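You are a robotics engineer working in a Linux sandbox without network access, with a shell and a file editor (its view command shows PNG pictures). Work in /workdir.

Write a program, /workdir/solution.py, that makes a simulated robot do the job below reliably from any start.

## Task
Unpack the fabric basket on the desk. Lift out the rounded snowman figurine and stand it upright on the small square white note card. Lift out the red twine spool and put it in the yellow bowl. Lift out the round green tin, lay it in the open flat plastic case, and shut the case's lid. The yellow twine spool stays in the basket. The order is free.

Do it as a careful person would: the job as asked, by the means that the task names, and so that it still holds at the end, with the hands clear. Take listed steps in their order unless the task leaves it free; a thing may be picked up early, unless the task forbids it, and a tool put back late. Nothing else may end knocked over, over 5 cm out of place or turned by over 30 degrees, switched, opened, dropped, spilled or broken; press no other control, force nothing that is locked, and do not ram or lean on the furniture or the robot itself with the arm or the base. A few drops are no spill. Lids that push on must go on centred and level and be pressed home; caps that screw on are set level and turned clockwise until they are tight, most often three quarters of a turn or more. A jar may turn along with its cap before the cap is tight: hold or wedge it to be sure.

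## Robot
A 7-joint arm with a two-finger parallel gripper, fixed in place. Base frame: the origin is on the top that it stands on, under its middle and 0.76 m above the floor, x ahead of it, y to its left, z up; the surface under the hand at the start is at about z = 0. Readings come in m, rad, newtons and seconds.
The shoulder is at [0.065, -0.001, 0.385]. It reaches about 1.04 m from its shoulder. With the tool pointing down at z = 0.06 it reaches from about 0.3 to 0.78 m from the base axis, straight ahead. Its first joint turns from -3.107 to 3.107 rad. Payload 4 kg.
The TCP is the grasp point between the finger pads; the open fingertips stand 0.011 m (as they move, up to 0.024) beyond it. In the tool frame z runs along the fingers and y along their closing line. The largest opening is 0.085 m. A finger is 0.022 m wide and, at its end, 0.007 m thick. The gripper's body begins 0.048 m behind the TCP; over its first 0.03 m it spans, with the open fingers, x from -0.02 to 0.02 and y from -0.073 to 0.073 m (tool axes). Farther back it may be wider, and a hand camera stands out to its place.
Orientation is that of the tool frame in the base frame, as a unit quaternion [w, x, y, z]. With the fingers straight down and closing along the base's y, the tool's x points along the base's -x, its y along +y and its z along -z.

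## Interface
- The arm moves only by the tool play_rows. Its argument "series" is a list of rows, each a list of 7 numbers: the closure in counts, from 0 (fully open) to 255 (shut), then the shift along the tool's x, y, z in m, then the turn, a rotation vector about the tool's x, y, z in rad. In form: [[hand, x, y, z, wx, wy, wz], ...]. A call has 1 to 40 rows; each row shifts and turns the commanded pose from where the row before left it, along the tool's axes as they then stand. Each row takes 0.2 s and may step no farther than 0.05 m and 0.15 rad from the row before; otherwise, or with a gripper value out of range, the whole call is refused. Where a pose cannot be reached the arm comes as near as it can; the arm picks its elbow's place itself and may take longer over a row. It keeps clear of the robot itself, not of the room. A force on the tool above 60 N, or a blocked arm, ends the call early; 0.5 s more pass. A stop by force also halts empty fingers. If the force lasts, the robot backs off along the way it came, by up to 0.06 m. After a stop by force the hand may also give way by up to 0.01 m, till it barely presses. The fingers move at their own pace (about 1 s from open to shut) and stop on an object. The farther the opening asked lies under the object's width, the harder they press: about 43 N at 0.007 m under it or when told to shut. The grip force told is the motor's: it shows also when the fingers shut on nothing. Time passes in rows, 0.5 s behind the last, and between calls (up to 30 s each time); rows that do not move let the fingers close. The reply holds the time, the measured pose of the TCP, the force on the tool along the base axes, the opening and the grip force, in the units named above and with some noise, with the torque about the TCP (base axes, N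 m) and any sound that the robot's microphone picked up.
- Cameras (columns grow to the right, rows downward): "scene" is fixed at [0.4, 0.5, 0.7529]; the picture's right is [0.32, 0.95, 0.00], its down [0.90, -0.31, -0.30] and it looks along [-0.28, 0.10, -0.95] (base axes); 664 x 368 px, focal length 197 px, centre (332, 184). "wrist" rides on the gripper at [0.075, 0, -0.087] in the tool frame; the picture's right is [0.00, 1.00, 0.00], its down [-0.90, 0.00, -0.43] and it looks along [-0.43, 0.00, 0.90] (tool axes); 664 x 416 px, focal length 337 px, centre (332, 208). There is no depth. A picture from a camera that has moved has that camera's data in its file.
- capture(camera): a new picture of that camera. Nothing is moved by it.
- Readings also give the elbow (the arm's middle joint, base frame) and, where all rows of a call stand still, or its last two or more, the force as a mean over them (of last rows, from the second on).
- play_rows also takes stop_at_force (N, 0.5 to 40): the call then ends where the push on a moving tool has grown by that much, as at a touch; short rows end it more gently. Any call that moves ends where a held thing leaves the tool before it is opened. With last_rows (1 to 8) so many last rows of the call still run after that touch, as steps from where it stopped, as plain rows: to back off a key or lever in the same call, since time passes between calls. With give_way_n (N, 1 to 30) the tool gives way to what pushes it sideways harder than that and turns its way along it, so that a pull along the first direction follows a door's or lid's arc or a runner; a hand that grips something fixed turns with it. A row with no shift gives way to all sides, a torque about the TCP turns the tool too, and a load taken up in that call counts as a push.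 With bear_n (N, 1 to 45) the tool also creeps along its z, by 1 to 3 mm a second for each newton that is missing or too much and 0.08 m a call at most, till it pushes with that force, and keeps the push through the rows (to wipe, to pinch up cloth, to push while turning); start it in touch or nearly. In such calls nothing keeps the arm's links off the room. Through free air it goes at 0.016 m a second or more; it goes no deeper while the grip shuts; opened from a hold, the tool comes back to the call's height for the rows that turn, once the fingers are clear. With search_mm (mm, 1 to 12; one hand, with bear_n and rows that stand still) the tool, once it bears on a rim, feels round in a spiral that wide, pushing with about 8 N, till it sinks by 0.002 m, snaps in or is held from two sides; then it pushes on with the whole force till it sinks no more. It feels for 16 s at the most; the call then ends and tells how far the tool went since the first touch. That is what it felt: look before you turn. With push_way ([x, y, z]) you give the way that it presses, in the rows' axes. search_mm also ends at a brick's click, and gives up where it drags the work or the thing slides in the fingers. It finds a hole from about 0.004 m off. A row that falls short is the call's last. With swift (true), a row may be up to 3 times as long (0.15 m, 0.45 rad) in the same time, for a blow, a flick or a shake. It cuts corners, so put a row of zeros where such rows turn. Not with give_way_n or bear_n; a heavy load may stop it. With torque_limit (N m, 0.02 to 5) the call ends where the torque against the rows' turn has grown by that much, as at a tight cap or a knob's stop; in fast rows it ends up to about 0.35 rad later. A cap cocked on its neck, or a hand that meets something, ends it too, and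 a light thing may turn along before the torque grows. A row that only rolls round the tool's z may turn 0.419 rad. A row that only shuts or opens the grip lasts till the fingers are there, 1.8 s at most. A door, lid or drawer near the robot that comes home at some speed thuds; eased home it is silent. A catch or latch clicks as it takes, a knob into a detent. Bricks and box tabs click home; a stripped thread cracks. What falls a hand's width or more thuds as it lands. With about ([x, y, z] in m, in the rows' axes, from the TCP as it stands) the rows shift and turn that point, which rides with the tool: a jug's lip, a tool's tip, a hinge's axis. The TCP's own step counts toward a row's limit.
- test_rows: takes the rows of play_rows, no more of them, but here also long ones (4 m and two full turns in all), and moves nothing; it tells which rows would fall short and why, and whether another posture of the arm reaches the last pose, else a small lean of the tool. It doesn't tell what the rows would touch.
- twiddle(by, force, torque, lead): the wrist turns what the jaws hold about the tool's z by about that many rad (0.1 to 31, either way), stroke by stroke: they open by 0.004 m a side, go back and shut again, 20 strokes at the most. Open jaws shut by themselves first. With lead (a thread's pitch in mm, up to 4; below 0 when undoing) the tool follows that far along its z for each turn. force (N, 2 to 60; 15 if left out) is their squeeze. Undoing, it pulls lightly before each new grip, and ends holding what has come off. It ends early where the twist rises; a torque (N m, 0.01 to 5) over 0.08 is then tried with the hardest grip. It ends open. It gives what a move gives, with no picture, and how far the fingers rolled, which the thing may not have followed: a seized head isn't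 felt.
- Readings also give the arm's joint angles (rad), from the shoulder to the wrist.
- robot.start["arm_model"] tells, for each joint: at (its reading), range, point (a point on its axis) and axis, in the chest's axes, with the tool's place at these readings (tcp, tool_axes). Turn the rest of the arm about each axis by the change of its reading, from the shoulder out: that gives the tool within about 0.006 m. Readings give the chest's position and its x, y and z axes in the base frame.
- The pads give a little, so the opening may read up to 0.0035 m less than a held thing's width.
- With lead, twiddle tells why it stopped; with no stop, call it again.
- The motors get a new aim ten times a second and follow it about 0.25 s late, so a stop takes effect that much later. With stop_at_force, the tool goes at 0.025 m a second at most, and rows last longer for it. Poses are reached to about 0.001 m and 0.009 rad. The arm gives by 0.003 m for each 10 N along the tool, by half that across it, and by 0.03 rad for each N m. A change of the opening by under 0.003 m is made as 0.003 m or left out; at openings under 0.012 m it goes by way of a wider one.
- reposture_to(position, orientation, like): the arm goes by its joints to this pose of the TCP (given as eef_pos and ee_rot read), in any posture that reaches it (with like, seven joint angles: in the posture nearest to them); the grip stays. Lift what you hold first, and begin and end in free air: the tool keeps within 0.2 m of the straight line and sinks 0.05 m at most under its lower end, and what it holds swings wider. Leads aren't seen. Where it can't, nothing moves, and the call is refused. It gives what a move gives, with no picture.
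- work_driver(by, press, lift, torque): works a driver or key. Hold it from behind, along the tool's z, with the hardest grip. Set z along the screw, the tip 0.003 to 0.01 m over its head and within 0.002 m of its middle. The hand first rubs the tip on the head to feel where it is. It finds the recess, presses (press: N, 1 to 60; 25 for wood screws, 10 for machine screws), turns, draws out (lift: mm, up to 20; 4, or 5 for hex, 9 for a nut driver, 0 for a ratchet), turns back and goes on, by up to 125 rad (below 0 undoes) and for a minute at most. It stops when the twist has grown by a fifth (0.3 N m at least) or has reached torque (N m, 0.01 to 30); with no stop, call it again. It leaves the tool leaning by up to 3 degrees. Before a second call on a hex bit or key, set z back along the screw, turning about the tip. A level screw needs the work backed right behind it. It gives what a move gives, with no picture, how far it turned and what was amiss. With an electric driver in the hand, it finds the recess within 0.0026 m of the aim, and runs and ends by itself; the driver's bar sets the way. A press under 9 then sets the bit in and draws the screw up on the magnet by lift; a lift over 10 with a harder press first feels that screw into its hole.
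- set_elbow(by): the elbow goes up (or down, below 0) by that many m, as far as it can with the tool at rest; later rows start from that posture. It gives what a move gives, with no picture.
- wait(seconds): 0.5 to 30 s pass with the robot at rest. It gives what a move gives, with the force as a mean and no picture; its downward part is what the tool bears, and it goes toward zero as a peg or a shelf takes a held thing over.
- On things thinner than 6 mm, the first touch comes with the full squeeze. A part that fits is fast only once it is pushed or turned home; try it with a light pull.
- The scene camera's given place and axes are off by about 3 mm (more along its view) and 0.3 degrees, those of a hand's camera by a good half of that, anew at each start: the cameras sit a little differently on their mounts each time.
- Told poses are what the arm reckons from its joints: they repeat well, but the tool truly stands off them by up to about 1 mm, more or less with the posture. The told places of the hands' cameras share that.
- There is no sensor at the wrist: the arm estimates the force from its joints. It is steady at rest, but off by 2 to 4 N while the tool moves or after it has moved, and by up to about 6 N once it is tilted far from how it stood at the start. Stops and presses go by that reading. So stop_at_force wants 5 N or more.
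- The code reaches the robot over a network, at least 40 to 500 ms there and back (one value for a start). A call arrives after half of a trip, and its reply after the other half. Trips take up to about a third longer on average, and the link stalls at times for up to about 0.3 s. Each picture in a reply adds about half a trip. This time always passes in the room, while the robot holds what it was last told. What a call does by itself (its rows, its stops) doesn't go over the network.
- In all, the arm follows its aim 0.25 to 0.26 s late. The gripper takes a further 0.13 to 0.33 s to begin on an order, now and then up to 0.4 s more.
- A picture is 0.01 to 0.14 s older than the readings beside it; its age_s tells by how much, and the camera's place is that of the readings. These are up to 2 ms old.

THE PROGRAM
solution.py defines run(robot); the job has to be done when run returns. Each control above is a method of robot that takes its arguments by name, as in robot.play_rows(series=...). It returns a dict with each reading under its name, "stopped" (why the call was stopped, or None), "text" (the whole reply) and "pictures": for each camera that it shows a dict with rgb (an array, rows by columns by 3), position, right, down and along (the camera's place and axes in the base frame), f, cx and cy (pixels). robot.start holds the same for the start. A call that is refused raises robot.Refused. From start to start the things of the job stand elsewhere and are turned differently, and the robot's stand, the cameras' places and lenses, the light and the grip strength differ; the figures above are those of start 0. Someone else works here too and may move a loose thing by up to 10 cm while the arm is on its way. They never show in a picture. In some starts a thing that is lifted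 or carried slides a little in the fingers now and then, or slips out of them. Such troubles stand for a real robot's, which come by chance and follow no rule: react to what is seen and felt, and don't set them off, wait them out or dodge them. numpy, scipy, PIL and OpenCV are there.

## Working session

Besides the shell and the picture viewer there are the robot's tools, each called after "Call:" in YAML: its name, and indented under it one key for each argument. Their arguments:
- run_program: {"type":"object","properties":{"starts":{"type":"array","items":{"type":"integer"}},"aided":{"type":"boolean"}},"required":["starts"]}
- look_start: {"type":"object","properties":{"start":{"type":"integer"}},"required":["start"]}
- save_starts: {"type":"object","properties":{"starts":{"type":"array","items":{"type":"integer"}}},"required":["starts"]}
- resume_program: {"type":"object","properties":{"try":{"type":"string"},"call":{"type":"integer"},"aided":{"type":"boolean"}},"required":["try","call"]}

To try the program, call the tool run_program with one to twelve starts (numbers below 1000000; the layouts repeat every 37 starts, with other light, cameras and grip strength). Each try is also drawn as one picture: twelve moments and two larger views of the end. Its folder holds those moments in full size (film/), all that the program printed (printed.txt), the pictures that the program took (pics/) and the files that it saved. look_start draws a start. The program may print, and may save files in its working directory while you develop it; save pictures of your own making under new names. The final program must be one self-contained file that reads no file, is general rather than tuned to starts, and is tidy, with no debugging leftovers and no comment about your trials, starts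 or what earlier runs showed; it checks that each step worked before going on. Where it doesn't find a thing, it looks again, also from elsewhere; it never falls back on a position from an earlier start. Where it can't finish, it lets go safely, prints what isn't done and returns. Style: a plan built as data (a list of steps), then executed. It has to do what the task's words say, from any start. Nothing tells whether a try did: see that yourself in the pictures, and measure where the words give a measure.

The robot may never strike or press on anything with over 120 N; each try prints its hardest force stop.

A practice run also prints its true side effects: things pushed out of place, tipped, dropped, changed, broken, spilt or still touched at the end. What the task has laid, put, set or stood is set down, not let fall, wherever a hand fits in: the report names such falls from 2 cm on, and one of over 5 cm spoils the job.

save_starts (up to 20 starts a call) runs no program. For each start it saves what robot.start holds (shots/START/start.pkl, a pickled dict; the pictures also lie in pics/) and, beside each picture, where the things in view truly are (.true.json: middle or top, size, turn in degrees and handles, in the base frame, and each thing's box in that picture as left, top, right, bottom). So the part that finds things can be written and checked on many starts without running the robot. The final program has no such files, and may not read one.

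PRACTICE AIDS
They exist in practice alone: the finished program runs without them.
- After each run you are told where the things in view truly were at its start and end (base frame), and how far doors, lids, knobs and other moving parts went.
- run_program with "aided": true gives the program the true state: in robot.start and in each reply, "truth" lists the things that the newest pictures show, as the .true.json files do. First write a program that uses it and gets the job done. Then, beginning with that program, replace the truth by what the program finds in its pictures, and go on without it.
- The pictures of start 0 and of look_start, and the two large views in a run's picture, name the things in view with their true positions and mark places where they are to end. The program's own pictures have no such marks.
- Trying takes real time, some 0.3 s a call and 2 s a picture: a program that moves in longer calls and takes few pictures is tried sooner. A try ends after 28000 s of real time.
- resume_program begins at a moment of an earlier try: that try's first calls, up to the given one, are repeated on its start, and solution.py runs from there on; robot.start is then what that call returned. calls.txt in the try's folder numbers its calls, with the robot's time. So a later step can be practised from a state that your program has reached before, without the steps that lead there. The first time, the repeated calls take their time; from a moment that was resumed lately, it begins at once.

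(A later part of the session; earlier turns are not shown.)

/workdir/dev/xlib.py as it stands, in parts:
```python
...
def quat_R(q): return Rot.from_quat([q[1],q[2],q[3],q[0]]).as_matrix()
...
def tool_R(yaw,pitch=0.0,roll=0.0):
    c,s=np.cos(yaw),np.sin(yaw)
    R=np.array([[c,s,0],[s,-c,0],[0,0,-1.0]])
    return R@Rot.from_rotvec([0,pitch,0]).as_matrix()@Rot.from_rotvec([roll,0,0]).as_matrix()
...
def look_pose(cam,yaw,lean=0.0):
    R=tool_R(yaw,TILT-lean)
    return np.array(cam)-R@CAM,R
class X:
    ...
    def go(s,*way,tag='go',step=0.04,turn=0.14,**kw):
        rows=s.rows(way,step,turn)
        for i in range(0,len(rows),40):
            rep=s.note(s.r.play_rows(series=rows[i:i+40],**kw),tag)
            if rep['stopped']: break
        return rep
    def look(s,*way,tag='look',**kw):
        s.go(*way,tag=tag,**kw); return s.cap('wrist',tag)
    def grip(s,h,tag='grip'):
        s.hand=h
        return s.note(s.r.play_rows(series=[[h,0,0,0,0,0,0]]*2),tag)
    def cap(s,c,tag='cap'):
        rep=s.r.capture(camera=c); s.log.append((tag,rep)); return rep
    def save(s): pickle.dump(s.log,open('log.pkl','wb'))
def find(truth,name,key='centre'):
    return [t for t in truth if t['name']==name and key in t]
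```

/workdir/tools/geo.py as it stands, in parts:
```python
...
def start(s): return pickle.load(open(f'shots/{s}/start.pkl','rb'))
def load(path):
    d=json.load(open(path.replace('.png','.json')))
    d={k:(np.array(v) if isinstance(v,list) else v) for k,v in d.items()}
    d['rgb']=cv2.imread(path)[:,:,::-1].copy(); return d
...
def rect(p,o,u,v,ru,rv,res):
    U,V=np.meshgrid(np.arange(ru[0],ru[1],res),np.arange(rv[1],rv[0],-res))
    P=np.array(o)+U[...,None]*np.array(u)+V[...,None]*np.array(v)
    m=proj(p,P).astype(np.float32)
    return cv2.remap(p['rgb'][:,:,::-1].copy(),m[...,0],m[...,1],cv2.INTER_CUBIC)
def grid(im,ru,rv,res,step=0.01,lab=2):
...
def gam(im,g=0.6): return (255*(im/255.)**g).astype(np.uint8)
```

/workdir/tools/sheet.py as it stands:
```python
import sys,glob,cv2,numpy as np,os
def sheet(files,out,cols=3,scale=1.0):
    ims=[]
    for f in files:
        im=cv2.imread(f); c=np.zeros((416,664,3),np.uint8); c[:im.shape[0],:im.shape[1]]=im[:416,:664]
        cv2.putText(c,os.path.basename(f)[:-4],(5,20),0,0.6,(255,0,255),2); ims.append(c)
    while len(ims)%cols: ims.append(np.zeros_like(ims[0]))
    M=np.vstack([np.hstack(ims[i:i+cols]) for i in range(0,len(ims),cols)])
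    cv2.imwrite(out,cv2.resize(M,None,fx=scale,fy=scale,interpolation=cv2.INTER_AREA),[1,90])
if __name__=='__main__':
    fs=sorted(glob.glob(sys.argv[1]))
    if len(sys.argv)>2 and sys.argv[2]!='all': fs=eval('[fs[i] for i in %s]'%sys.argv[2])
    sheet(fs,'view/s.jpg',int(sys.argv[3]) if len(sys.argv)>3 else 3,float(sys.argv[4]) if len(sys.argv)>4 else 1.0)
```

Call:
run_program:
  starts: [3]
  aided: true

```text
start 3: the program ran to its end; ended at 36 s after 39 calls; force stops 0; side effects: none; picture: runs/006_start3/film.png
truly, at the start (base frame, m): snowman figurine middle [0.495, 0.17, 0.109], turned 135.0 degrees; note card middle [0.675, 0.173, 0.0], turned 170.0 degrees; twine spool middle [0.431, 0.24, 0.068], turned 135.0 degrees; glazed bowl middle [0.627, 0.327, 0.026], turned -132.0 degrees; ring tin middle [0.375, 0.177, 0.049], turned 135.0 degrees; project case top [0.285, 0.457, 0.003], turned 45.0 degrees; project case lid middle [0.22, 0.523, 0.163], turned to 80.0 degrees (shut 0.0, open 88.0); fabric basket middle [0.431, 0.177, 0.113], turned 135.0 degrees; twine spool middle [0.431, 0.106, 0.068], turned 135.0 degrees
truly, at the end (base frame, m): snowman figurine middle [0.495, 0.17, 0.109], turned 135.0 degrees; note card middle [0.675, 0.173, 0.0], turned 170.0 degrees; twine spool middle [0.431, 0.24, 0.068], turned 135.0 degrees; glazed bowl middle [0.627, 0.327, 0.026], turned -132.0 degrees; ring tin middle [0.375, 0.177, 0.049], turned 135.0 degrees; project case top [0.285, 0.457, 0.003], turned 45.0 degrees; project case lid middle [0.22, 0.523, 0.163], turned to 80.0 degrees (shut 0.0, open 88.0); grey curtain middle [0.147, 0.549, 0.672], its own corners [[-0.077, 0.35, 0.041], [0.343, 0.759, 0.037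], [0.298, 0.735, 1.305], [-0.038, 0.399, 1.305]], 3% lying open
truly, parts that move: project case lid turns from 0 (shut) to 88 (open) degrees: 80 at the start, 80 to 80 on the way, 80 at the end
F [1.3, -1.2, -1.8] w 0.0416 0.0 q [0.339, 0.59, -0.754, 0.915, -0.225, 1.726, 1.466] stop None
6 go t 8.1 [0.3186, 0.4262, 0.5447] F [0.7, -1.9, 0.3] w 0.0416 0.0 q [0.239, 0.691, -1.122, 0.904, 0.028, 1.712, 2.882] stop None
7 grip t 9.8 [0.3182, 0.4263, 0.5448] F [0.8, -1.7, -0.2] w 0.0853 0.0 q [0.241, 0.691, -1.122, 0.904, 0.028, 1.712, 2.88] stop None
9 go t 12.1 [0.3174, 0.4264, 0.5437] F [1.2, -1.0, -0.1] w 0.0853 0.1 q [0.374, 1.175, -2.386, 0.927, 1.108, 2.049, 3.06] stop None
10 grip t 13.0 [0.3175, 0.4262, 0.5441] F [1.3, -1.0, -0.1] w 0.0853 0.0 q [0.372, 1.173, -2.382, 0.925, 1.107, 2.047, 3.06] stop None
12 grip t 14.9 [0.3175, 0.4262, 0.5441] F [1.2, -1.0, -0.1] w 0.0411 0.0 q [0.372, 1.173, -2.382, 0.925, 1.107, 2.047, 3.06] stop None
14 grip t 16.5 [0.3175, 0.4262, 0.5441] F [1.3, -1.0, -0.1] w 0.0 17.8 q [0.372, 1.173, -2.382, 0.927, 1.107, 2.047, 3.06] stop None
16 grip t 18.8 [0.3175, 0.4262, 0.5441] F [1.2, -1.0, -0.1] w 0.0793 0.1 q [0.372, 1.173, -2.382, 0.927, 1.107, 2.047, 3.06] stop None
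18 grip t 20.2 [0.3175, 0.4262, 0.5441] F [1.2, -1.0, -0.1] w 0.072 0.1 q [0.372, 1.173, -2.382, 0.927, 1.107, 2.047, 3.06] stop None
20 grip t 21.7 [0.3175, 0.4262, 0.5441] F [1.3, -1.0, -0.1] w 0.0653 0.1 q [0.372, 1.173, -2.382, 0.927, 1.107, 2.047, 3.06] stop None
22 grip t 23.0 [0.3175, 0.4262, 0.5441] F [1.2, -0.9, -0.1] w 0.058 0.0 q [0.372, 1.173, -2.382, 0.927, 1.107, 2.047, 3.06] stop None
24 grip t 24.4 [0.3175, 0.4262, 0.544] F [1.3, -1.0, -0.1] w 0.052 0.1 q [0.372, 1.173, -2.382, 0.927, 1.107, 2.047, 3.06] stop None
26 grip t 25.9 [0.3175, 0.4262, 0.544] F [1.2, -1.0, -0.1] w 0.0452 0.0 q [0.372, 1.173, -2.382, 0.927, 1.107, 2.047, 3.06] stop None
28 grip t 27.6 [0.3175, 0.4262, 0.544] F [1.2, -1.0, -0.1] w 0.038 0.1 q [0.372, 1.173, -2.382, 0.927, 1.107, 2.047, 3.06] stop None
30 grip t 29.4 [0.3175, 0.4262, 0.544] F [1.2, -1.0, -0.1] w 0.0325 0.0 q [0.372, 1.173, -2.382, 0.927, 1.107, 2.047, 3.06] stop None
32 grip t 30.9 [0.3175, 0.4262, 0.544] F [1.2, -1.0, -0.1] w 0.0252 0.1 q [0.372, 1.173, -2.382, 0.927, 1.107, 2.047, 3.06] stop None
34 grip t 32.3 [0.3175, 0.4262, 0.544] F [1.2, -1.0, 0.0] w 0.0185 0.0 q [0.372, 1.173, -2.382, 0.927, 1.107, 2.047, 3.06] stop None
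36 grip t 33.6 [0.3175, 0.4262, 0.544] F [1.2, -1.0, 0.0] w 0.0112 0.1 q [0.372, 1.173, -2.382, 0.927, 1.107, 2.047, 3.06] stop None
38 grip t 35.8 [0.3175, 0.4262, 0.544] F [1.2, -1.0, 0.0] w 0.0853 0.1 q [0.372, 1.173, -2.382, 0.927, 1.107, 2.047, 3.06] stop None
```

```bash
cd /workdir; python3 - <<'E'
import sys; sys.path.insert(0,'tools'); sys.path.insert(0,'dev')
from geo import *
from xlib import quat_R
L=pickle.load(open('runs/006_start3/log.pkl','rb'))
ims=[]
for i,(t,r) in enumerate(L):
    if t=='cap' and 'scene' in r['pictures']:
        p=r['pictures']['scene']; m=L[i-1][1]; R=quat_R(m['ee_rot']); o=np.array(m['eef_pos'])
        d=o-0.1*R[:,2]-p['position']
        ax=0 if abs(d@R[:,0])<abs(d@R[:,1]) else 1
        print(i,ax,m['grip_width'],R.T@(p['position']-o))
        ru,rv=((-0.06,0.14) if ax==0 else (-0.085,0.085)),(-0.03,0.25)
        ims.append(grid(gam(rect(p,o,R[:,ax],-R[:,2],ru,rv,0.0005),0.5),ru,rv,0.0005))
cv2.imwrite('view/s.jpg',np.hstack([ims[k] for k in (0,2,3,4,5)]))
E
```

```text
3 1 0.0853 [ 2.20435778e-01  9.38515307e-05 -9.88400687e-02]
5 1 0.0416 [ 2.20493465e-01  9.38735306e-05 -9.89217518e-02]
8 0 0.0853 [ 8.87291535e-05  2.19863048e-01 -1.00411166e-01]
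11 1 0.0853 [-0.15706097  0.15401148 -0.10101591]
13 1 0.0411 [-0.15727924  0.15377123 -0.10104231]
15 1 0.0 [-0.15727924  0.15377123 -0.10104231]
```

View /workdir/view/s.jpg

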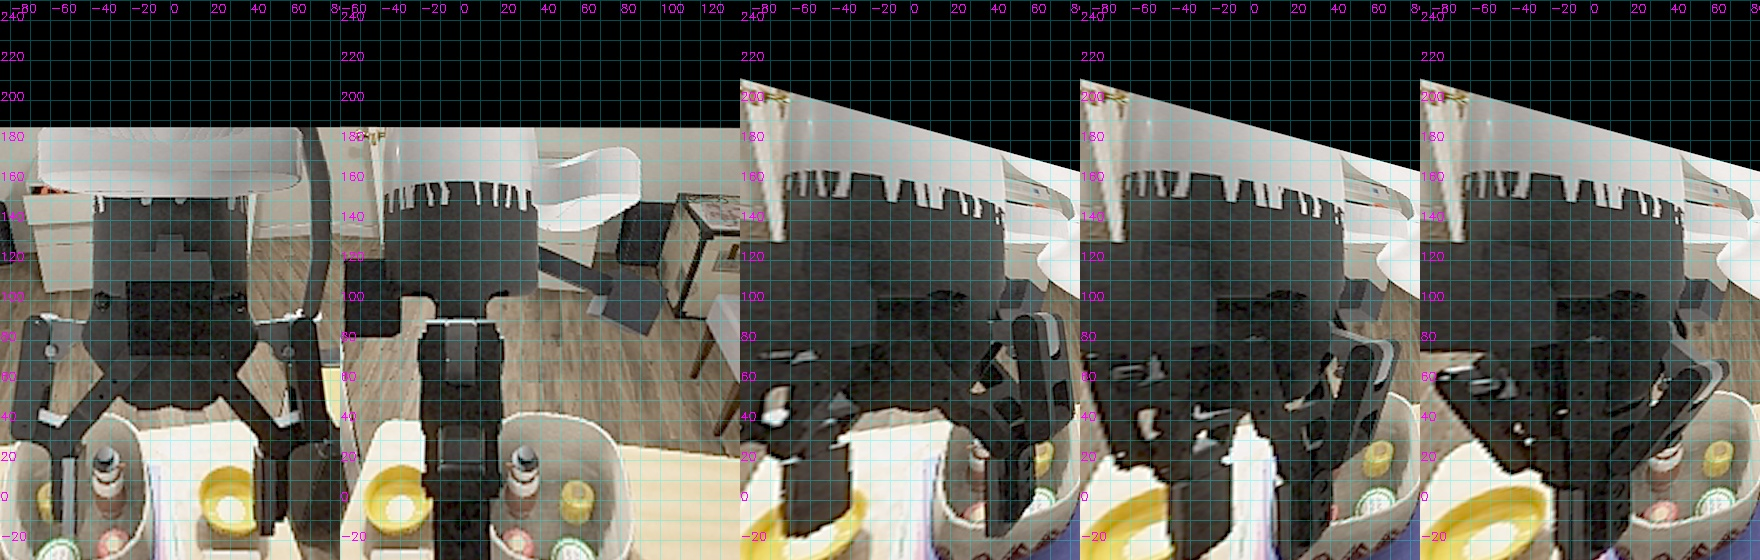

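```bash
cd /workdir; cat > dev/e3.py <<'E'
def cnt(w): return int(np.clip(round((0.0853-w)/0.000335),0,255))
def run(robot):
    x=X(robot); D=np.radians; A=np.array
    T=robot.start['truth']
    sn=A(find(T,'snowman figurine')[0]['centre']); b=A([sn[0]-0.064,sn[1]+0.007,0])
    card=A(find(T,'note card')[0]['centre']); bowl=A(find(T,'glazed bowl')[0]['centre'])
    lid=find(T,'project case lid')[0]; piv=A(lid['pivot']); f=A(lid['handles'][0])-piv; f[2]=0; f/=np.linalg.norm(f)
    Z=A([0,0,1.])
    at=lambda p,z:A([p[0],p[1],z])
    try:
        R=tool_R(D(90)); x.hand=cnt(0.07)
        x.go((at(b,0.35),R))
        R=tool_R(D(0))
        x.look((at(sn,0.26),R),tag='over sn')
        x.look((at(sn,0.147),R),tag='at sn',step=0.02,stop_at_force=8)
        x.grip(255); x.cap('wrist')
        x.look((at(sn,0.34),R),tag='lift',step=0.03)
        x.go((at(card,0.34),R))
        x.look((at(card,0.125),R),tag='over card')
        x.go((at(card,0.10),R),tag='touch',step=0.003,stop_at_force=6)
        x.grip(cnt(0.07))
        x.look((at(card,0.24),R),tag='up')
        x.look(look_pose(card+[0.0,-0.17,0.16],D(-90),D(62)),tag='side')
        x.go(look_pose(card+[0.0,-0.17,0.36],D(-90),D(25)),tag='side')
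        sp=b+[0,0.063,0]
        R=tool_R(D(-90))
        x.go((at(b,0.30),R))
        x.look((at(sp,0.24),R),tag='over sp')
        x.go((at(sp,0.13),R),tag='in',step=0.02)
        x.look((at(sp,0.078),R),tag='at sp',step=0.02,stop_at_force=8)
        x.grip(255); x.cap('wrist')
        x.look((at(sp,0.28),R),tag='lift',step=0.03)
        R=tool_R(D(45))
        x.go((at(bowl,0.28),R))
        x.look((at(bowl,0.075),R),tag='over bowl')
        x.go((at(bowl,0.035),R),tag='touch',step=0.003,stop_at_force=6)
        x.grip(cnt(0.062))
        x.look((at(bowl,0.28),R),tag='up')
        tin=b+[-0.056,0,0]
        R=tool_R(D(10),D(-12)); x.hand=0
        x.look((at(tin+[0.02,0,0],0.26),R),tag='over tin')
        x.look((at(tin+[0.012,0,0],0.11),R),tag='in',step=0.02,stop_at_force=8)
        x.look((at(tin,0.085),R),(at(tin,0.059),R),tag='at tin',step=0.02,stop_at_force=8)
        x.grip(255); x.cap('wrist')
        x.look((at(tin,0.085),R),(at(tin+[0.02,0,0],0.13),R),(at(tin+[0.02,0,0],0.26),R),tag='lift',step=0.03)
        R=tool_R(D(-45),D(-12)); g=piv+0.125*f
        x.go((at(g+0.06*f,0.26),R))
        x.look((at(g,0.06),R),tag='over case')
        x.go((at(g,0.025),R),tag='touch',step=0.003,stop_at_force=6)
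        x.grip(0)
        x.look((at(g,0.12),R),(at(g+0.03*f,0.33),R),tag='up')
        x.grip(255)
    finally:
        x.save()
E
cat dev/xlib.py dev/e3.py > solution.py
```

```text
(no output)
```

Call:
run_program:
  starts: [3]
  aided: true

```text
start 3: the program ran to its end; ended at 82 s after 54 calls; force stops 0; side effects: twine tipped; twine was pushed out of place; picture: runs/007_start3/film.png
truly, at the start (base frame, m): snowman figurine middle [0.495, 0.17, 0.109], turned 135.0 degrees; note card middle [0.675, 0.173, 0.0], turned 170.0 degrees; twine spool middle [0.431, 0.24, 0.068], turned 135.0 degrees; glazed bowl middle [0.627, 0.327, 0.026], turned -132.0 degrees; ring tin middle [0.375, 0.177, 0.049], turned 135.0 degrees; project case top [0.285, 0.457, 0.003], turned 45.0 degrees; project case lid middle [0.22, 0.523, 0.163], turned to 80.0 degrees (shut 0.0, open 88.0); fabric basket middle [0.431, 0.177, 0.113], turned 135.0 degrees; twine spool middle [0.431, 0.106, 0.068], turned 135.0 degrees
truly, at the end (base frame, m): twine spool middle [0.404, 0.243, 0.068], turned 138.0 degrees; glazed bowl middle [0.627, 0.327, 0.026], turned -132.0 degrees; ring tin middle [0.35, 0.177, 0.049], turned 137.0 degrees; project case top [0.273, 0.464, 0.003], turned 43.0 degrees; project case lid middle [0.21, 0.531, 0.163], turned to 79.8 degrees (shut 0.0, open 88.0); project case middle [0.273, 0.464, 0.025], turned 43.0 degrees; paper pad middle [0.252, 0.443, 0.01], turned 49.0 degrees; pearl pack middle [0.357, 0.542, 0.009], turned 43.0 degrees; fabric basket middle [0.406, 0.18, 0.113], turned 137.0 degrees; tab box middle [0.527, 0.385, 0.028], turned 55.0 degrees; pocket folder middle [0.388, 0.184, 0.028], turned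 53.0 degrees; twine spool middle [0.398, 0.136, 0.071], turned 154.0 degrees; grey curtain middle [0.147, 0.549, 0.672], its own corners [[-0.077, 0.35, 0.041], [0.343, 0.759, 0.037], [0.298, 0.735, 1.305], [-0.038, 0.399, 1.305]], 3% lying open; eraser middle [0.064, 0.29, 0.005], turned 165.0 degrees
truly, parts that move: project case lid turns from 0 (shut) to 88 (open) degrees: 80 at the start, 79.8 to 80 on the way, 79.8 at the end; floor lamp neck turns from -100 (shut) to 0 (open) degrees: -0 at the start, -0 to -0 on the way, -0 at the end
.2 q [0.791, 0.492, 0.314, 1.719, -0.175, 1.005, -1.969] stop None
30 go t 42.9 [0.627, 0.3265, 0.2784] F [0.0, -0.9, 1.2] w 0.0 26.8 q [0.449, 0.969, -0.223, 0.733, 0.185, 1.456, 0.183] stop None
31 over bowl t 44.6 [0.6284, 0.3271, 0.0758] F [-0.2, -0.5, 0.5] w 0.0 27.5 q [0.447, 1.183, -0.192, 0.939, 0.208, 1.037, 0.155] stop None
33 touch t 48.1 [0.626, 0.327, 0.0347] F [0.3, -0.1, 0.4] w 0.0 27.2 q [0.45, 1.244, -0.187, 0.944, 0.213, 0.972, 0.159] stop None
34 grip t 50.1 [0.6259, 0.327, 0.0346] F [0.3, -0.1, 0.4] w 0.0616 0.0 q [0.45, 1.244, -0.187, 0.944, 0.213, 0.972, 0.159] stop None
35 up t 52.0 [0.6255, 0.3274, 0.2812] F [1.7, 0.1, 0.4] w 0.0616 0.2 q [0.447, 0.956, -0.236, 0.754, 0.195, 1.443, 0.176] stop None
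37 over tin t 54.2 [0.395, 0.1761, 0.2589] F [0.5, 1.3, 0.3] w 0.0853 0.0 q [0.33, 0.489, -0.152, 1.761, 0.009, 1.096, -0.304] stop None
39 in t 60.9 [0.3876, 0.1766, 0.1111] F [-0.3, -1.4, 3.7] w 0.0853 0.4 q [0.367, 0.759, -0.12, 1.902, 0.044, 0.688, -0.318] stop None
41 at tin t 62.0 [0.3872, 0.177, 0.111] F [-1.3, -0.2, 1.4] w 0.0853 0.3 q [0.37, 0.759, -0.119, 1.901, 0.044, 0.688, -0.319] stop stopped in row 1: the force on the tool changed by as much as was asked; the commanded pose now lies on the row's line, as far along as the tool got
43 grip t 64.7 [0.3874, 0.1766, 0.1101] F [-1.2, 0.6, 0.4] w 0.0 19.0 q [0.368, 0.759, -0.119, 1.904, 0.045, 0.681, -0.318] stop None
45 lift t 67.1 [0.3954, 0.1774, 0.2606] F [0.2, -1.1, 0.0] w 0.0 18.7 q [0.333, 0.489, -0.147, 1.754, 0.005, 1.105, -0.3] stop None
47 go t 69.3 [0.3375, 0.4054, 0.2584] F [0.7, -0.4, 0.2] w 0.0 19.3 q [0.84, 0.564, 0.003, 1.613, -0.255, 0.969, -1.482] stop None
48 over case t 71.1 [0.2944, 0.447, 0.0606] F [-0.1, -1.9, 0.2] w 0.0 19.3 q [0.925, 0.929, -0.054, 1.702, -0.342, 0.504, -1.443] stop None
50 touch t 73.5 [0.294, 0.4463, 0.0415] F [0.3, -1.0, 0.5] w 0.0 19.2 q [0.92, 0.969, -0.063, 1.7, -0.349, 0.466, -1.429] stop stopped in row 9: the force on the tool changed by as much as was asked; the commanded pose now lies on the row's line, as far along as the tool got
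51 grip t 75.9 [0.2941, 0.4466, 0.0414] F [0.9, -1.4, 0.2] w 0.0853 0.0 q [0.92, 0.97, -0.063, 1.695, -0.346, 0.473, -1.426] stop None
52 up t 78.8 [0.3141, 0.4271, 0.3299] F [0.6, -1.1, -0.1] w 0.0853 0.1 q [0.934, 0.483, 0.051, 1.494, -0.255, 1.152, -1.576] stop None
54 grip t 82.0 [0.3142, 0.427, 0.3298] F [0.5, -1.1, -0.1] w 0.0 27.1 q [0.934, 0.483, 0.051, 1.496, -0.255, 1.152, -1.576] stop None
```

```bash
cd /workdir; head -24 runs/007_start3/printed.txt | sed 's/ q \[.*\] stop/ /' | cut -c1-170; python3 tools/sheet.py 'runs/007_start3/pics/*wrist.png' 'range(1,13)' 3 0.9
```

```text
0 start t 0.0 [0.409, 0.1351, 0.516] F [0.0, 0.0, 0.0] w 0.0853 0.1  None
1 go t 3.0 [0.4308, 0.1769, 0.3492] F [0.5, -1.0, -0.3] w 0.0705 0.0  None
2 over sn t 5.9 [0.4948, 0.1697, 0.2612] F [0.1, -1.5, 1.4] w 0.0705 0.0  None
4 at sn t 11.1 [0.4953, 0.1699, 0.147] F [-0.9, -1.7, 0.1] w 0.0705 0.0  None
6 grip t 13.0 [0.4957, 0.17, 0.147] F [-0.8, -0.6, 0.0] w 0.0403 33.2  None
8 lift t 15.1 [0.4949, 0.1693, 0.3409] F [0.4, 0.5, -1.3] w 0.0403 33.3  None
10 go t 16.8 [0.6762, 0.1732, 0.3393] F [1.6, -0.7, 0.5] w 0.0403 32.3  None
11 over card t 18.5 [0.6747, 0.1736, 0.1252] F [0.2, -0.3, -1.1] w 0.0403 32.9  None
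13 touch t 20.8 [0.6743, 0.1729, 0.1111] F [1.3, -0.7, -0.8] w 0.0403 32.4  stopped in row 8: the force on the tool changed by as much as was asked; the commanded pose no
14 grip t 22.4 [0.6743, 0.1729, 0.1111] F [1.6, -0.5, -0.8] w 0.0697 0.0  None
15 up t 23.8 [0.6742, 0.1733, 0.2402] F [-0.3, 0.9, -0.3] w 0.0697 0.2  None
17 side t 26.8 [0.6755, 0.115, 0.1344] F [1.6, -1.5, -0.6] w 0.0697 0.1  None
19 side t 28.5 [0.6743, 0.0768, 0.2724] F [0.9, -0.4, 0.7] w 0.0697 0.1  None
20 go t 30.6 [0.431, 0.1786, 0.2996] F [0.4, -0.8, -0.2] w 0.0697 0.1  None
21 over sp t 31.9 [0.4311, 0.24, 0.2395] F [-0.7, -1.1, 0.2] w 0.0697 0.0  None
23 in t 33.7 [0.4433, 0.2502, 0.1557] F [0.4, 4.8, 40.6] w 0.0744 15.7  None
24 at sp t 34.9 [0.447, 0.2518, 0.1578] F [-1.2, -1.7, 11.5] w 0.0671 3.0  stopped in row 1: the force on the tool changed by as much as was asked; the commanded pose now
26 grip t 37.0 [0.4553, 0.2541, 0.1698] F [6.4, -2.2, 28.5] w 0.0 27.9  None
28 lift t 38.7 [0.4255, 0.2392, 0.264] F [0.7, -1.3, -0.7] w 0.0 27.2  None
30 go t 42.9 [0.627, 0.3265, 0.2784] F [0.0, -0.9, 1.2] w 0.0 26.8  None
31 over bowl t 44.6 [0.6284, 0.3271, 0.0758] F [-0.2, -0.5, 0.5] w 0.0 27.5  None
33 touch t 48.1 [0.626, 0.327, 0.0347] F [0.3, -0.1, 0.4] w 0.0 27.2  None
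34 grip t 50.1 [0.6259, 0.327, 0.0346] F [0.3, -0.1, 0.4] w 0.0616 0.0  None
35 up t 52.0 [0.6255, 0.3274, 0.2812] F [1.7, 0.1, 0.4] w 0.0616 0.2  None
```

View /workdir/view/s.jpg

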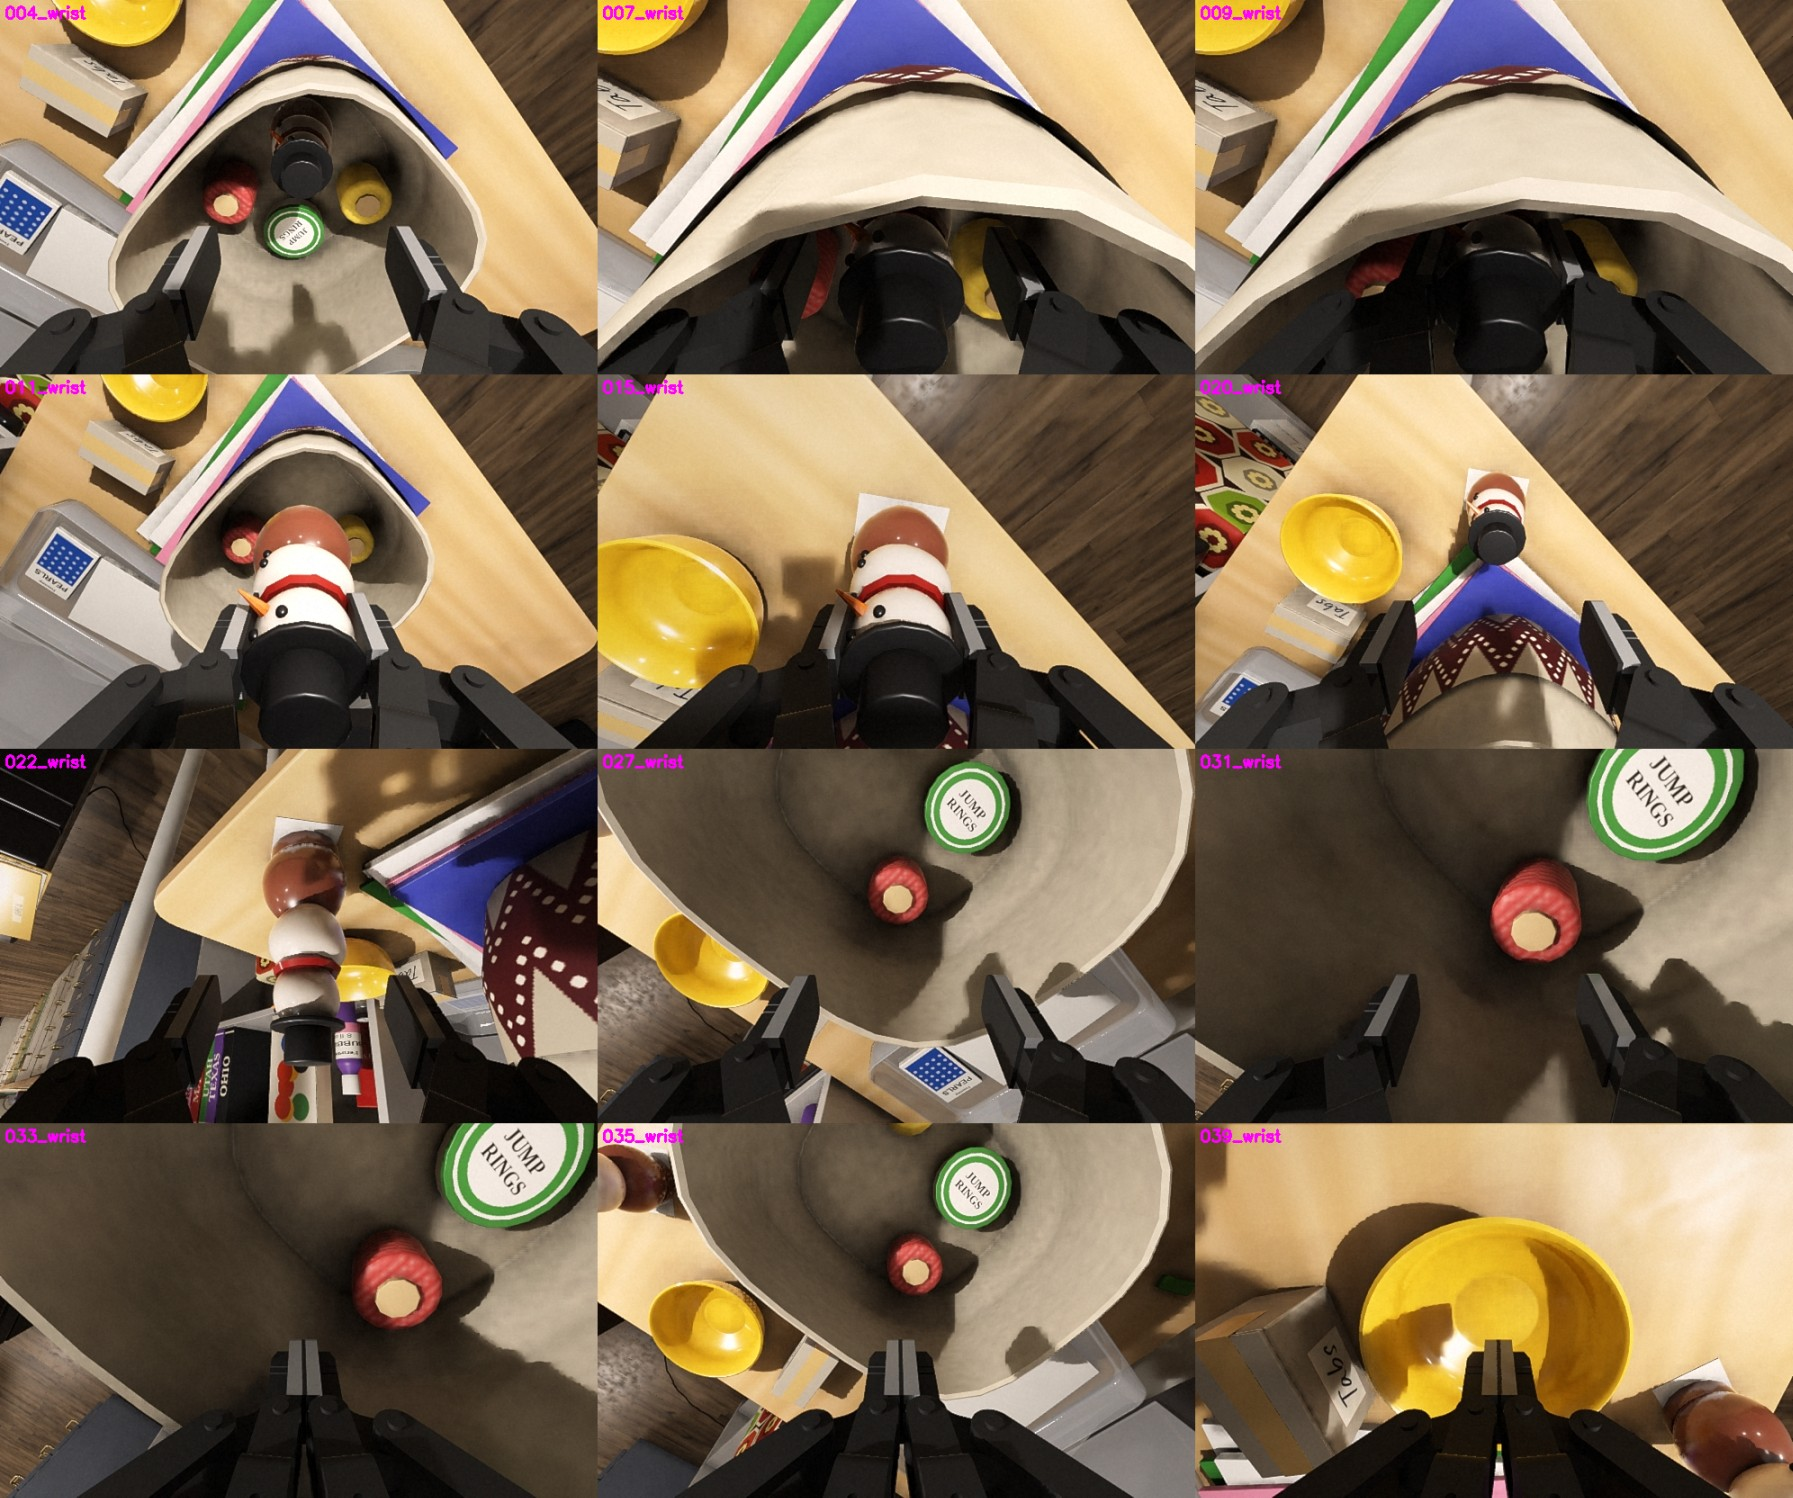

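```bash
cd /workdir; cat > dev/p_geom.py <<'E'
import pickle
from dataclasses import dataclass, replace, field
import cv2
import numpy as np
from scipy.spatial.transform import Rotation

UP = np.array([0.0, 0.0, 1.0])
CAMERA_AT = np.array([0.075, 0.0, -0.087])
CAMERA_TILT = np.arctan2(0.43, 0.903)
FULL_OPEN = 0.085
BASE_AXIS = np.array([0.06, 0.0])
ROLL_RANGE = 2.6
deg = np.radians


def heading(angle):
    return np.array([np.cos(angle), np.sin(angle), 0.0])


def bearing(vector):
    return float(np.arctan2(vector[1], vector[0]))


def wrap(angle):
    return (angle + np.pi) % (2 * np.pi) - np.pi


def level(point, z):
    return np.array([point[0], point[1], z])


def apart(a, b):
    return float(np.hypot(a[0] - b[0], a[1] - b[1]))


def azimuth(point):
    return bearing(np.asarray(point)[:2] - BASE_AXIS)


@dataclass(frozen=True)
class Pose:
    at: np.ndarray
    yaw: float
    pitch: float = 0.0

    @property
    def axes(self):
        side = heading(self.yaw)
        x = side * np.cos(self.pitch) + UP * np.sin(self.pitch)
        z = side * np.sin(self.pitch) - UP * np.cos(self.pitch)
        return np.column_stack([x, np.cross(z, x), z])

    @property
    def roll(self):
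        return wrap(self.yaw - azimuth(self.at))

    def shifted(self, by):
        return replace(self, at=self.at + by)

    def backed(self, by):
        return self.shifted(-by * self.axes[:, 2])

    def raised(self, z):
        return replace(self, at=level(self.at, z))

    def place(self, points):
        return self.at + points @ self.axes.T

    def towards(self, other, part):
        at = self.at + part * (other.at - self.at)
        turn = other.roll - self.roll + wrap(azimuth(other.at) - azimuth(self.at))
        return Pose(at, self.yaw + part * turn, self.pitch + part * (other.pitch - self.pitch))


def between(a, b, step, turn=0.13):
    swing = abs(a.towards(b, 1.0).yaw - a.yaw) + abs(b.pitch - a.pitch)
    count = max(1, int(np.ceil(max(np.linalg.norm(b.at - a.at) / step, swing / turn))))
    return [a.towards(b, (i + 1) / count) for i in range(count)]


def viewpoint(camera, yaw, slant=0.0):
    pose = Pose(np.zeros(3), yaw, CAMERA_TILT - slant)
    return pose.shifted(camera - pose.axes @ CAMERA_AT)


def tip_reach(width):
    sine = 0.641 - (FULL_OPEN - width) / 0.114
    return 0.011 + 0.057 * (np.sqrt(1 - sine ** 2) - 0.7675)


def line_points(a, b, step=0.009):
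    return np.linspace(a, b, int(np.linalg.norm(np.subtract(b, a)) / step) + 2)


def hand_points(width):
    tip, half = tip_reach(width), width / 2
    outline = [(0.011, half, tip), (0.011, half + 0.008, tip), (0.011, half + 0.014, tip - 0.031),
               (0.014, half + 0.031, tip - 0.041), (0.014, 0.064 + 0.1 * width, -0.06 - 0.2 * width),
               (0.014, 0.062 + 0.1 * width, -0.07 - 0.25 * width), (0.02, 0.04, -0.1)]
    edges = list(zip(outline, outline[1:]))
    edges += [((0.011, half, tip), (0.011, half, tip - 0.038)), ((0.02, half + 0.015, tip - 0.045), (0.02, 0.012, -0.05))]
    quarter = np.vstack([line_points(a, b) for a, b in edges])
    parts = [quarter * (sx, sy, 1) for sx in (-1, 1) for sy in (-1, 1)]
    camera = [((0.04, 0.015, -0.115), (0.062, 0.016, -0.09)), ((0.062, 0.016, -0.09), (0.088, 0.016, -0.078)),
              ((0.088, 0.016, -0.078), (0.1, 0.016, -0.104)), ((0.03, 0.047, -0.142), (0.085, 0.047, -0.142)),
              ((0.085, 0.047, -0.142), (0.085, 0.0, -0.142)), ((0.085, 0.047, -0.142), (0.085, 0.047, -0.178))]
    side = np.vstack([line_points(a, b) for a, b in camera])
    parts += [side, side * (1, -1, 1)]
    ring = np.array([heading(a) for a in np.linspace(0, 2 * np.pi, 16, endpoint=False)])
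    parts += [ring * (0.04 if back < 0.16 else 0.048) - UP * back for back in np.arange(0.1, 0.36, 0.02)]
    return np.vstack(parts)


@dataclass
class Basket:
    at: np.ndarray
    yaw: float
    HALF = (0.114, 0.097)
    POWER = 3.3
    DEPTH = 0.159

    @property
    def floor(self):
        return self.at[2] - self.DEPTH

    def outside(self, points):
        d = np.atleast_2d(points) - self.at
        u = np.abs(d @ heading(self.yaw)) / self.HALF[0] + 1e-6
        v = np.abs(d @ heading(self.yaw + np.pi / 2)) / self.HALF[1] + 1e-6
        size = (u ** self.POWER + v ** self.POWER) ** (1 / self.POWER)
        slope = np.hypot((u / size) ** (self.POWER - 1) / self.HALF[0], (v / size) ** (self.POWER - 1) / self.HALF[1])
        return (size - 1) / slope

    def holds(self, point):
        return self.outside(point)[0] < 0

    def clearance(self, points, tcp):
        out, height = self.outside(points), points[:, 2] - self.floor
        if self.holds(tcp):
            gap = np.interp(height, [0, 0.035, 0.07, 0.12, 0.159], [-0.016, -0.003, 0.001, 0.001, -0.002]) - out
        else:
            gap = out - 0.012
        above = points[:, 2] - self.at[2]
        return np.where(gap > 0, np.hypot(gap, np.maximum(above, 0)), np.maximum(gap, above)).min()


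@dataclass
class Case:
    at: np.ndarray
    yaw: float
    lid: float
    LENGTH, WIDTH, HEIGHT = 0.33, 0.22, 0.05
    HINGE_Z, LID_REACH, LID_HALF = 0.052, 0.2275, 0.006

    @property
    def front(self):
        return heading(self.yaw)

    @property
    def along(self):
        return heading(self.yaw + np.pi / 2)

    @property
    def hinge(self):
        return self.at - self.front * (self.WIDTH / 2 + 0.001) + UP * self.HINGE_Z

    def lid_axes(self, angle):
        return (self.front * np.cos(angle) + UP * np.sin(angle), UP * np.cos(angle) - self.front * np.sin(angle))

    def clearance(self, points, tcp):
        d = points - self.hinge
        out, normal = self.lid_axes(self.lid)
        gaps = np.column_stack([np.abs(d @ self.along) - self.LENGTH / 2,
                                np.abs(d @ out - self.LID_REACH / 2) - self.LID_REACH / 2,
                                np.abs(d @ normal) - self.LID_HALF])
        return (np.linalg.norm(np.maximum(gaps, 0), axis=1) + np.minimum(gaps.max(axis=1), 0)).min()


@dataclass(frozen=True)
class Kind:
    name: str
    radius: float
    height: float
    hold_at: float = 0.0
    hold_width: float = 0.0


SNOWMAN = Kind("snowman", 0.03, 0.144, 0.110, 0.041)
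RED_SPOOL = Kind("red spool", 0.024, 0.062, 0.042, 0.048)
YELLOW_SPOOL = Kind("yellow spool", 0.024, 0.062)
TIN = Kind("tin", 0.034, 0.024, 0.024, 0.066)
BOWL = Kind("bowl", 0.06, 0.051)


@dataclass
class Thing:
    kind: Kind
    at: np.ndarray

    def clearance(self, points, tcp):
        gap = np.hypot(*(points - self.at)[:, :2].T) - self.kind.radius
        above = points[:, 2] - self.at[2] - self.kind.height
        return np.where(gap > 0, np.hypot(gap, np.maximum(above, 0)), np.maximum(gap, above)).min()

    def points(self):
        ring = np.array([heading(a) for a in np.linspace(0, 2 * np.pi, 16, endpoint=False)]) * self.kind.radius
        return np.vstack([self.at + ring + UP * z for z in np.linspace(0, self.kind.height, 5)])


def clearance(poses, points, obstacles):
    return min([o.clearance(p.place(points), p.at) for p in poses for o in obstacles], default=1.0)
E
cat > dev/t1.py <<'E'
exec(open('dev/p_geom.py').read())
b=Basket(np.array([0.431,0.177,0.196]),deg(135))
sn=Thing(SNOWMAN,np.array([0.495,0.17,0.037])); rs=Thing(RED_SPOOL,np.array([0.431,0.24,0.037])); ys=Thing(YELLOW_SPOOL,np.array([0.431,0.106,0.037])); tin=Thing(TIN,np.array([0.375,0.177,0.037]))
import time
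for th,others,w in ((sn,[rs,ys,tin],0.066),(rs,[ys,tin],0.068),(tin,[ys],0.083),(tin,[ys,rs],0.083)):
    t=time.time();res=[]
    H=hand_points(w)
    for y in range(-180,180,5):
        for p in range(-30,11,5):
            g=Pose(th.at+UP*th.kind.hold_at,deg(y),deg(p))
            path=[g.backed(d) for d in np.arange(0,0.2,0.02)]
            res.append((round(min(clearance(path,H,[b]),clearance(path,H,others))*1000,1),y,p,round(clearance(path,H,[b])*1000,1)))
    print(th.kind.name,time.time()-t,len(H))
    for p in range(-30,11,5): print('  ',sorted([r for r in res if r[2]==p])[::-1][:3])
E
python3 dev/t1.py
```

```text
snowman 4.181763172149658 432
   [(np.float64(13.6), -175, -30, np.float64(13.6)), (np.float64(10.9), -180, -30, np.float64(10.9)), (np.float64(9.4), -170, -30, np.float64(9.4))]
   [(np.float64(12.7), -175, -25, np.float64(12.7)), (np.float64(9.5), -170, -25, np.float64(9.5)), (np.float64(9.2), -180, -25, np.float64(9.2))]
   [(np.float64(11.2), -175, -20, np.float64(11.2)), (np.float64(8.1), -170, -20, np.float64(8.1)), (np.float64(7.5), -180, -20, np.float64(7.5))]
   [(np.float64(9.6), -175, -15, np.float64(9.6)), (np.float64(6.2), -170, -15, np.float64(6.2)), (np.float64(5.9), -180, -15, np.float64(5.9))]
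   [(np.float64(6.9), -175, -10, np.float64(6.9)), (np.float64(3.7), -170, -10, np.float64(3.7)), (np.float64(3.5), -180, -10, np.float64(3.5))]
   [(np.float64(4.0), -175, -5, np.float64(4.0)), (np.float64(1.1), -170, -5, np.float64(1.1)), (np.float64(0.5), -180, -5, np.float64(0.5))]
   [(np.float64(0.8), 5, 0, np.float64(0.8)), (np.float64(0.8), -175, 0, np.float64(0.8)), (np.float64(-0.6), 10, 0, np.float64(-0.6))]
   [(np.float64(4.0), 5, 5, np.float64(4.0)), (np.float64(1.1), 10, 5, np.float64(1.1)), (np.float64(0.5), 0, 5, np.float64(0.5))]
   [(np.float64(6.9), 5, 10, np.float64(6.9)), (np.float64(3.7), 10, 10, np.float64(3.7)), (np.float64(3.5), 0, 10, np.float64(3.5))]
red spool 3.512983798980713 432
   [(np.float64(-2.5), -85, -30, np.float64(-2.5)), (np.float64(-3.2), -80, -30, np.float64(-3.2)), (np.float64(-6.6), -75, -30, np.float64(-6.6))]
   [(np.float64(2.0), -85, -25, np.float64(2.0)), (np.float64(1.1), -90, -25, np.float64(1.1)), (np.float64(-1.3), -80, -25, np.float64(-1.3))]
   [(np.float64(7.2), -95, -20, np.float64(7.2)), (np.float64(4.0), -90, -20, np.float64(4.0)), (np.float64(3.5), -100, -20, np.float64(3.5))]
   [(np.float64(10.3), -105, -15, np.float64(10.3)), (np.float64(10.1), -100, -15, np.float64(10.1)), (np.float64(8.0), -110, -15, np.float64(8.0))]
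   [(np.float64(8.6), -105, -10, np.float64(8.6)), (np.float64(8.1), -100, -10, np.float64(8.1)), (np.float64(5.8), -110, -10, np.float64(5.8))]
   [(np.float64(6.2), -100, -5, np.float64(6.2)), (np.float64(4.3), -105, -5, np.float64(4.3)), (np.float64(2.0), -95, -5, np.float64(2.0))]
   [(np.float64(-0.8), -105, 0, np.float64(-0.8)), (np.float64(-1.4), -100, 0, np.float64(-1.4)), (np.float64(-2.9), -110, 0, np.float64(-2.9))]
   [(np.float64(-5.1), -105, 5, np.float64(-5.1)), (np.float64(-5.9), -110, 5, np.float64(-5.9)), (np.float64(-7.3), -115, 5, np.float64(-7.3))]
   [(np.float64(-10.6), -110, 10, np.float64(-10.6)), (np.float64(-11.0), -105, 10, np.float64(-11.0)), (np.float64(-11.8), -115, 10, np.float64(-11.8))]
tin 2.9662256240844727 436
   [(np.float64(-12.3), -5, -30, np.float64(-12.3)), (np.float64(-12.3), -10, -30, np.float64(-12.3)), (np.float64(-13.7), -15, -30, np.float64(-13.7))]
   [(np.float64(-2.3), -5, -25, np.float64(-2.3)), (np.float64(-2.7), -10, -25, np.float64(-2.7)), (np.float64(-6.1), 0, -25, np.float64(-6.1))]
   [(np.float64(2.4), 0, -20, np.float64(2.4)), (np.float64(-0.8), -5, -20, np.float64(-0.8)), (np.float64(-1.3), 5, -20, np.float64(-1.3))]
   [(np.float64(1.9), 5, -15, np.float64(4.8)), (np.float64(1.3), 0, -15, np.float64(1.3)), (np.float64(-2.6), -5, -15, np.float64(-2.6))]
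   [(np.float64(3.4), 5, -10, np.float64(3.4)), (np.float64(-0.3), 10, -10, np.float64(7.8)), (np.float64(-0.7), 0, -10, np.float64(-0.7))]
   [(np.float64(2.6), 10, -5, np.float64(5.7)), (np.float64(1.3), 5, -5, np.float64(1.3)), (np.float64(-2.3), 15, -5, np.float64(5.1))]
   [(np.float64(2.6), 10, 0, np.float64(2.6)), (np.float64(0.2), 15, 0, np.float64(2.8)), (np.float64(-1.7), 5, 0, np.float64(-1.7))]
   [(np.float64(-3.2), 15, 5, np.float64(-3.2)), (np.float64(-4.2), 20, 5, np.float64(-4.2)), (np.float64(-5.9), 25, 5, np.float64(-5.4))]
   [(np.float64(-9.9), 20, 10, np.float64(-9.9)), (np.float64(-10.5), 25, 10, np.float64(-10.5)), (np.float64(-10.7), 15, 10, np.float64(-10.7))]
tin 3.578733444213867 436
   [(np.float64(-12.3), -5, -30, np.float64(-12.3)), (np.float64(-12.3), -10, -30, np.float64(-12.3)), (np.float64(-13.7), -15, -30, np.float64(-13.7))]
   [(np.float64(-3.1), -5, -25, np.float64(-2.3)), (np.float64(-6.1), 0, -25, np.float64(-6.1)), (np.float64(-8.1), -10, -25, np.float64(-2.7))]
   [(np.float64(2.4), 0, -20, np.float64(2.4)), (np.float64(-1.0), -5, -20, np.float64(-0.8)), (np.float64(-1.3), 5, -20, np.float64(-1.3))]
   [(np.float64(1.9), 5, -15, np.float64(4.8)), (np.float64(1.3), 0, -15, np.float64(1.3)), (np.float64(-2.6), -5, -15, np.float64(-2.6))]
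   [(np.float64(3.4), 5, -10, np.float64(3.4)), (np.float64(-0.3), 10, -10, np.float64(7.8)), (np.float64(-0.7), 0, -10, np.float64(-0.7))]
   [(np.float64(2.6), 10, -5, np.float64(5.7)), (np.float64(1.3), 5, -5, np.float64(1.3)), (np.float64(-2.3), 15, -5, np.float64(5.1))]
   [(np.float64(2.6), 10, 0, np.float64(2.6)), (np.float64(0.2), 15, 0, np.float64(2.8)), (np.float64(-1.7), 5, 0, np.float64(-1.7))]
   [(np.float64(-3.2), 15, 5, np.float64(-3.2)), (np.float64(-4.2), 20, 5, np.float64(-4.2)), (np.float64(-5.9), 25, 5, np.float64(-5.4))]
   [(np.float64(-9.9), 20, 10, np.float64(-9.9)), (np.float64(-10.5), 25, 10, np.float64(-10.5)), (np.float64(-10.7), 15, 10, np.float64(-10.7))]
```

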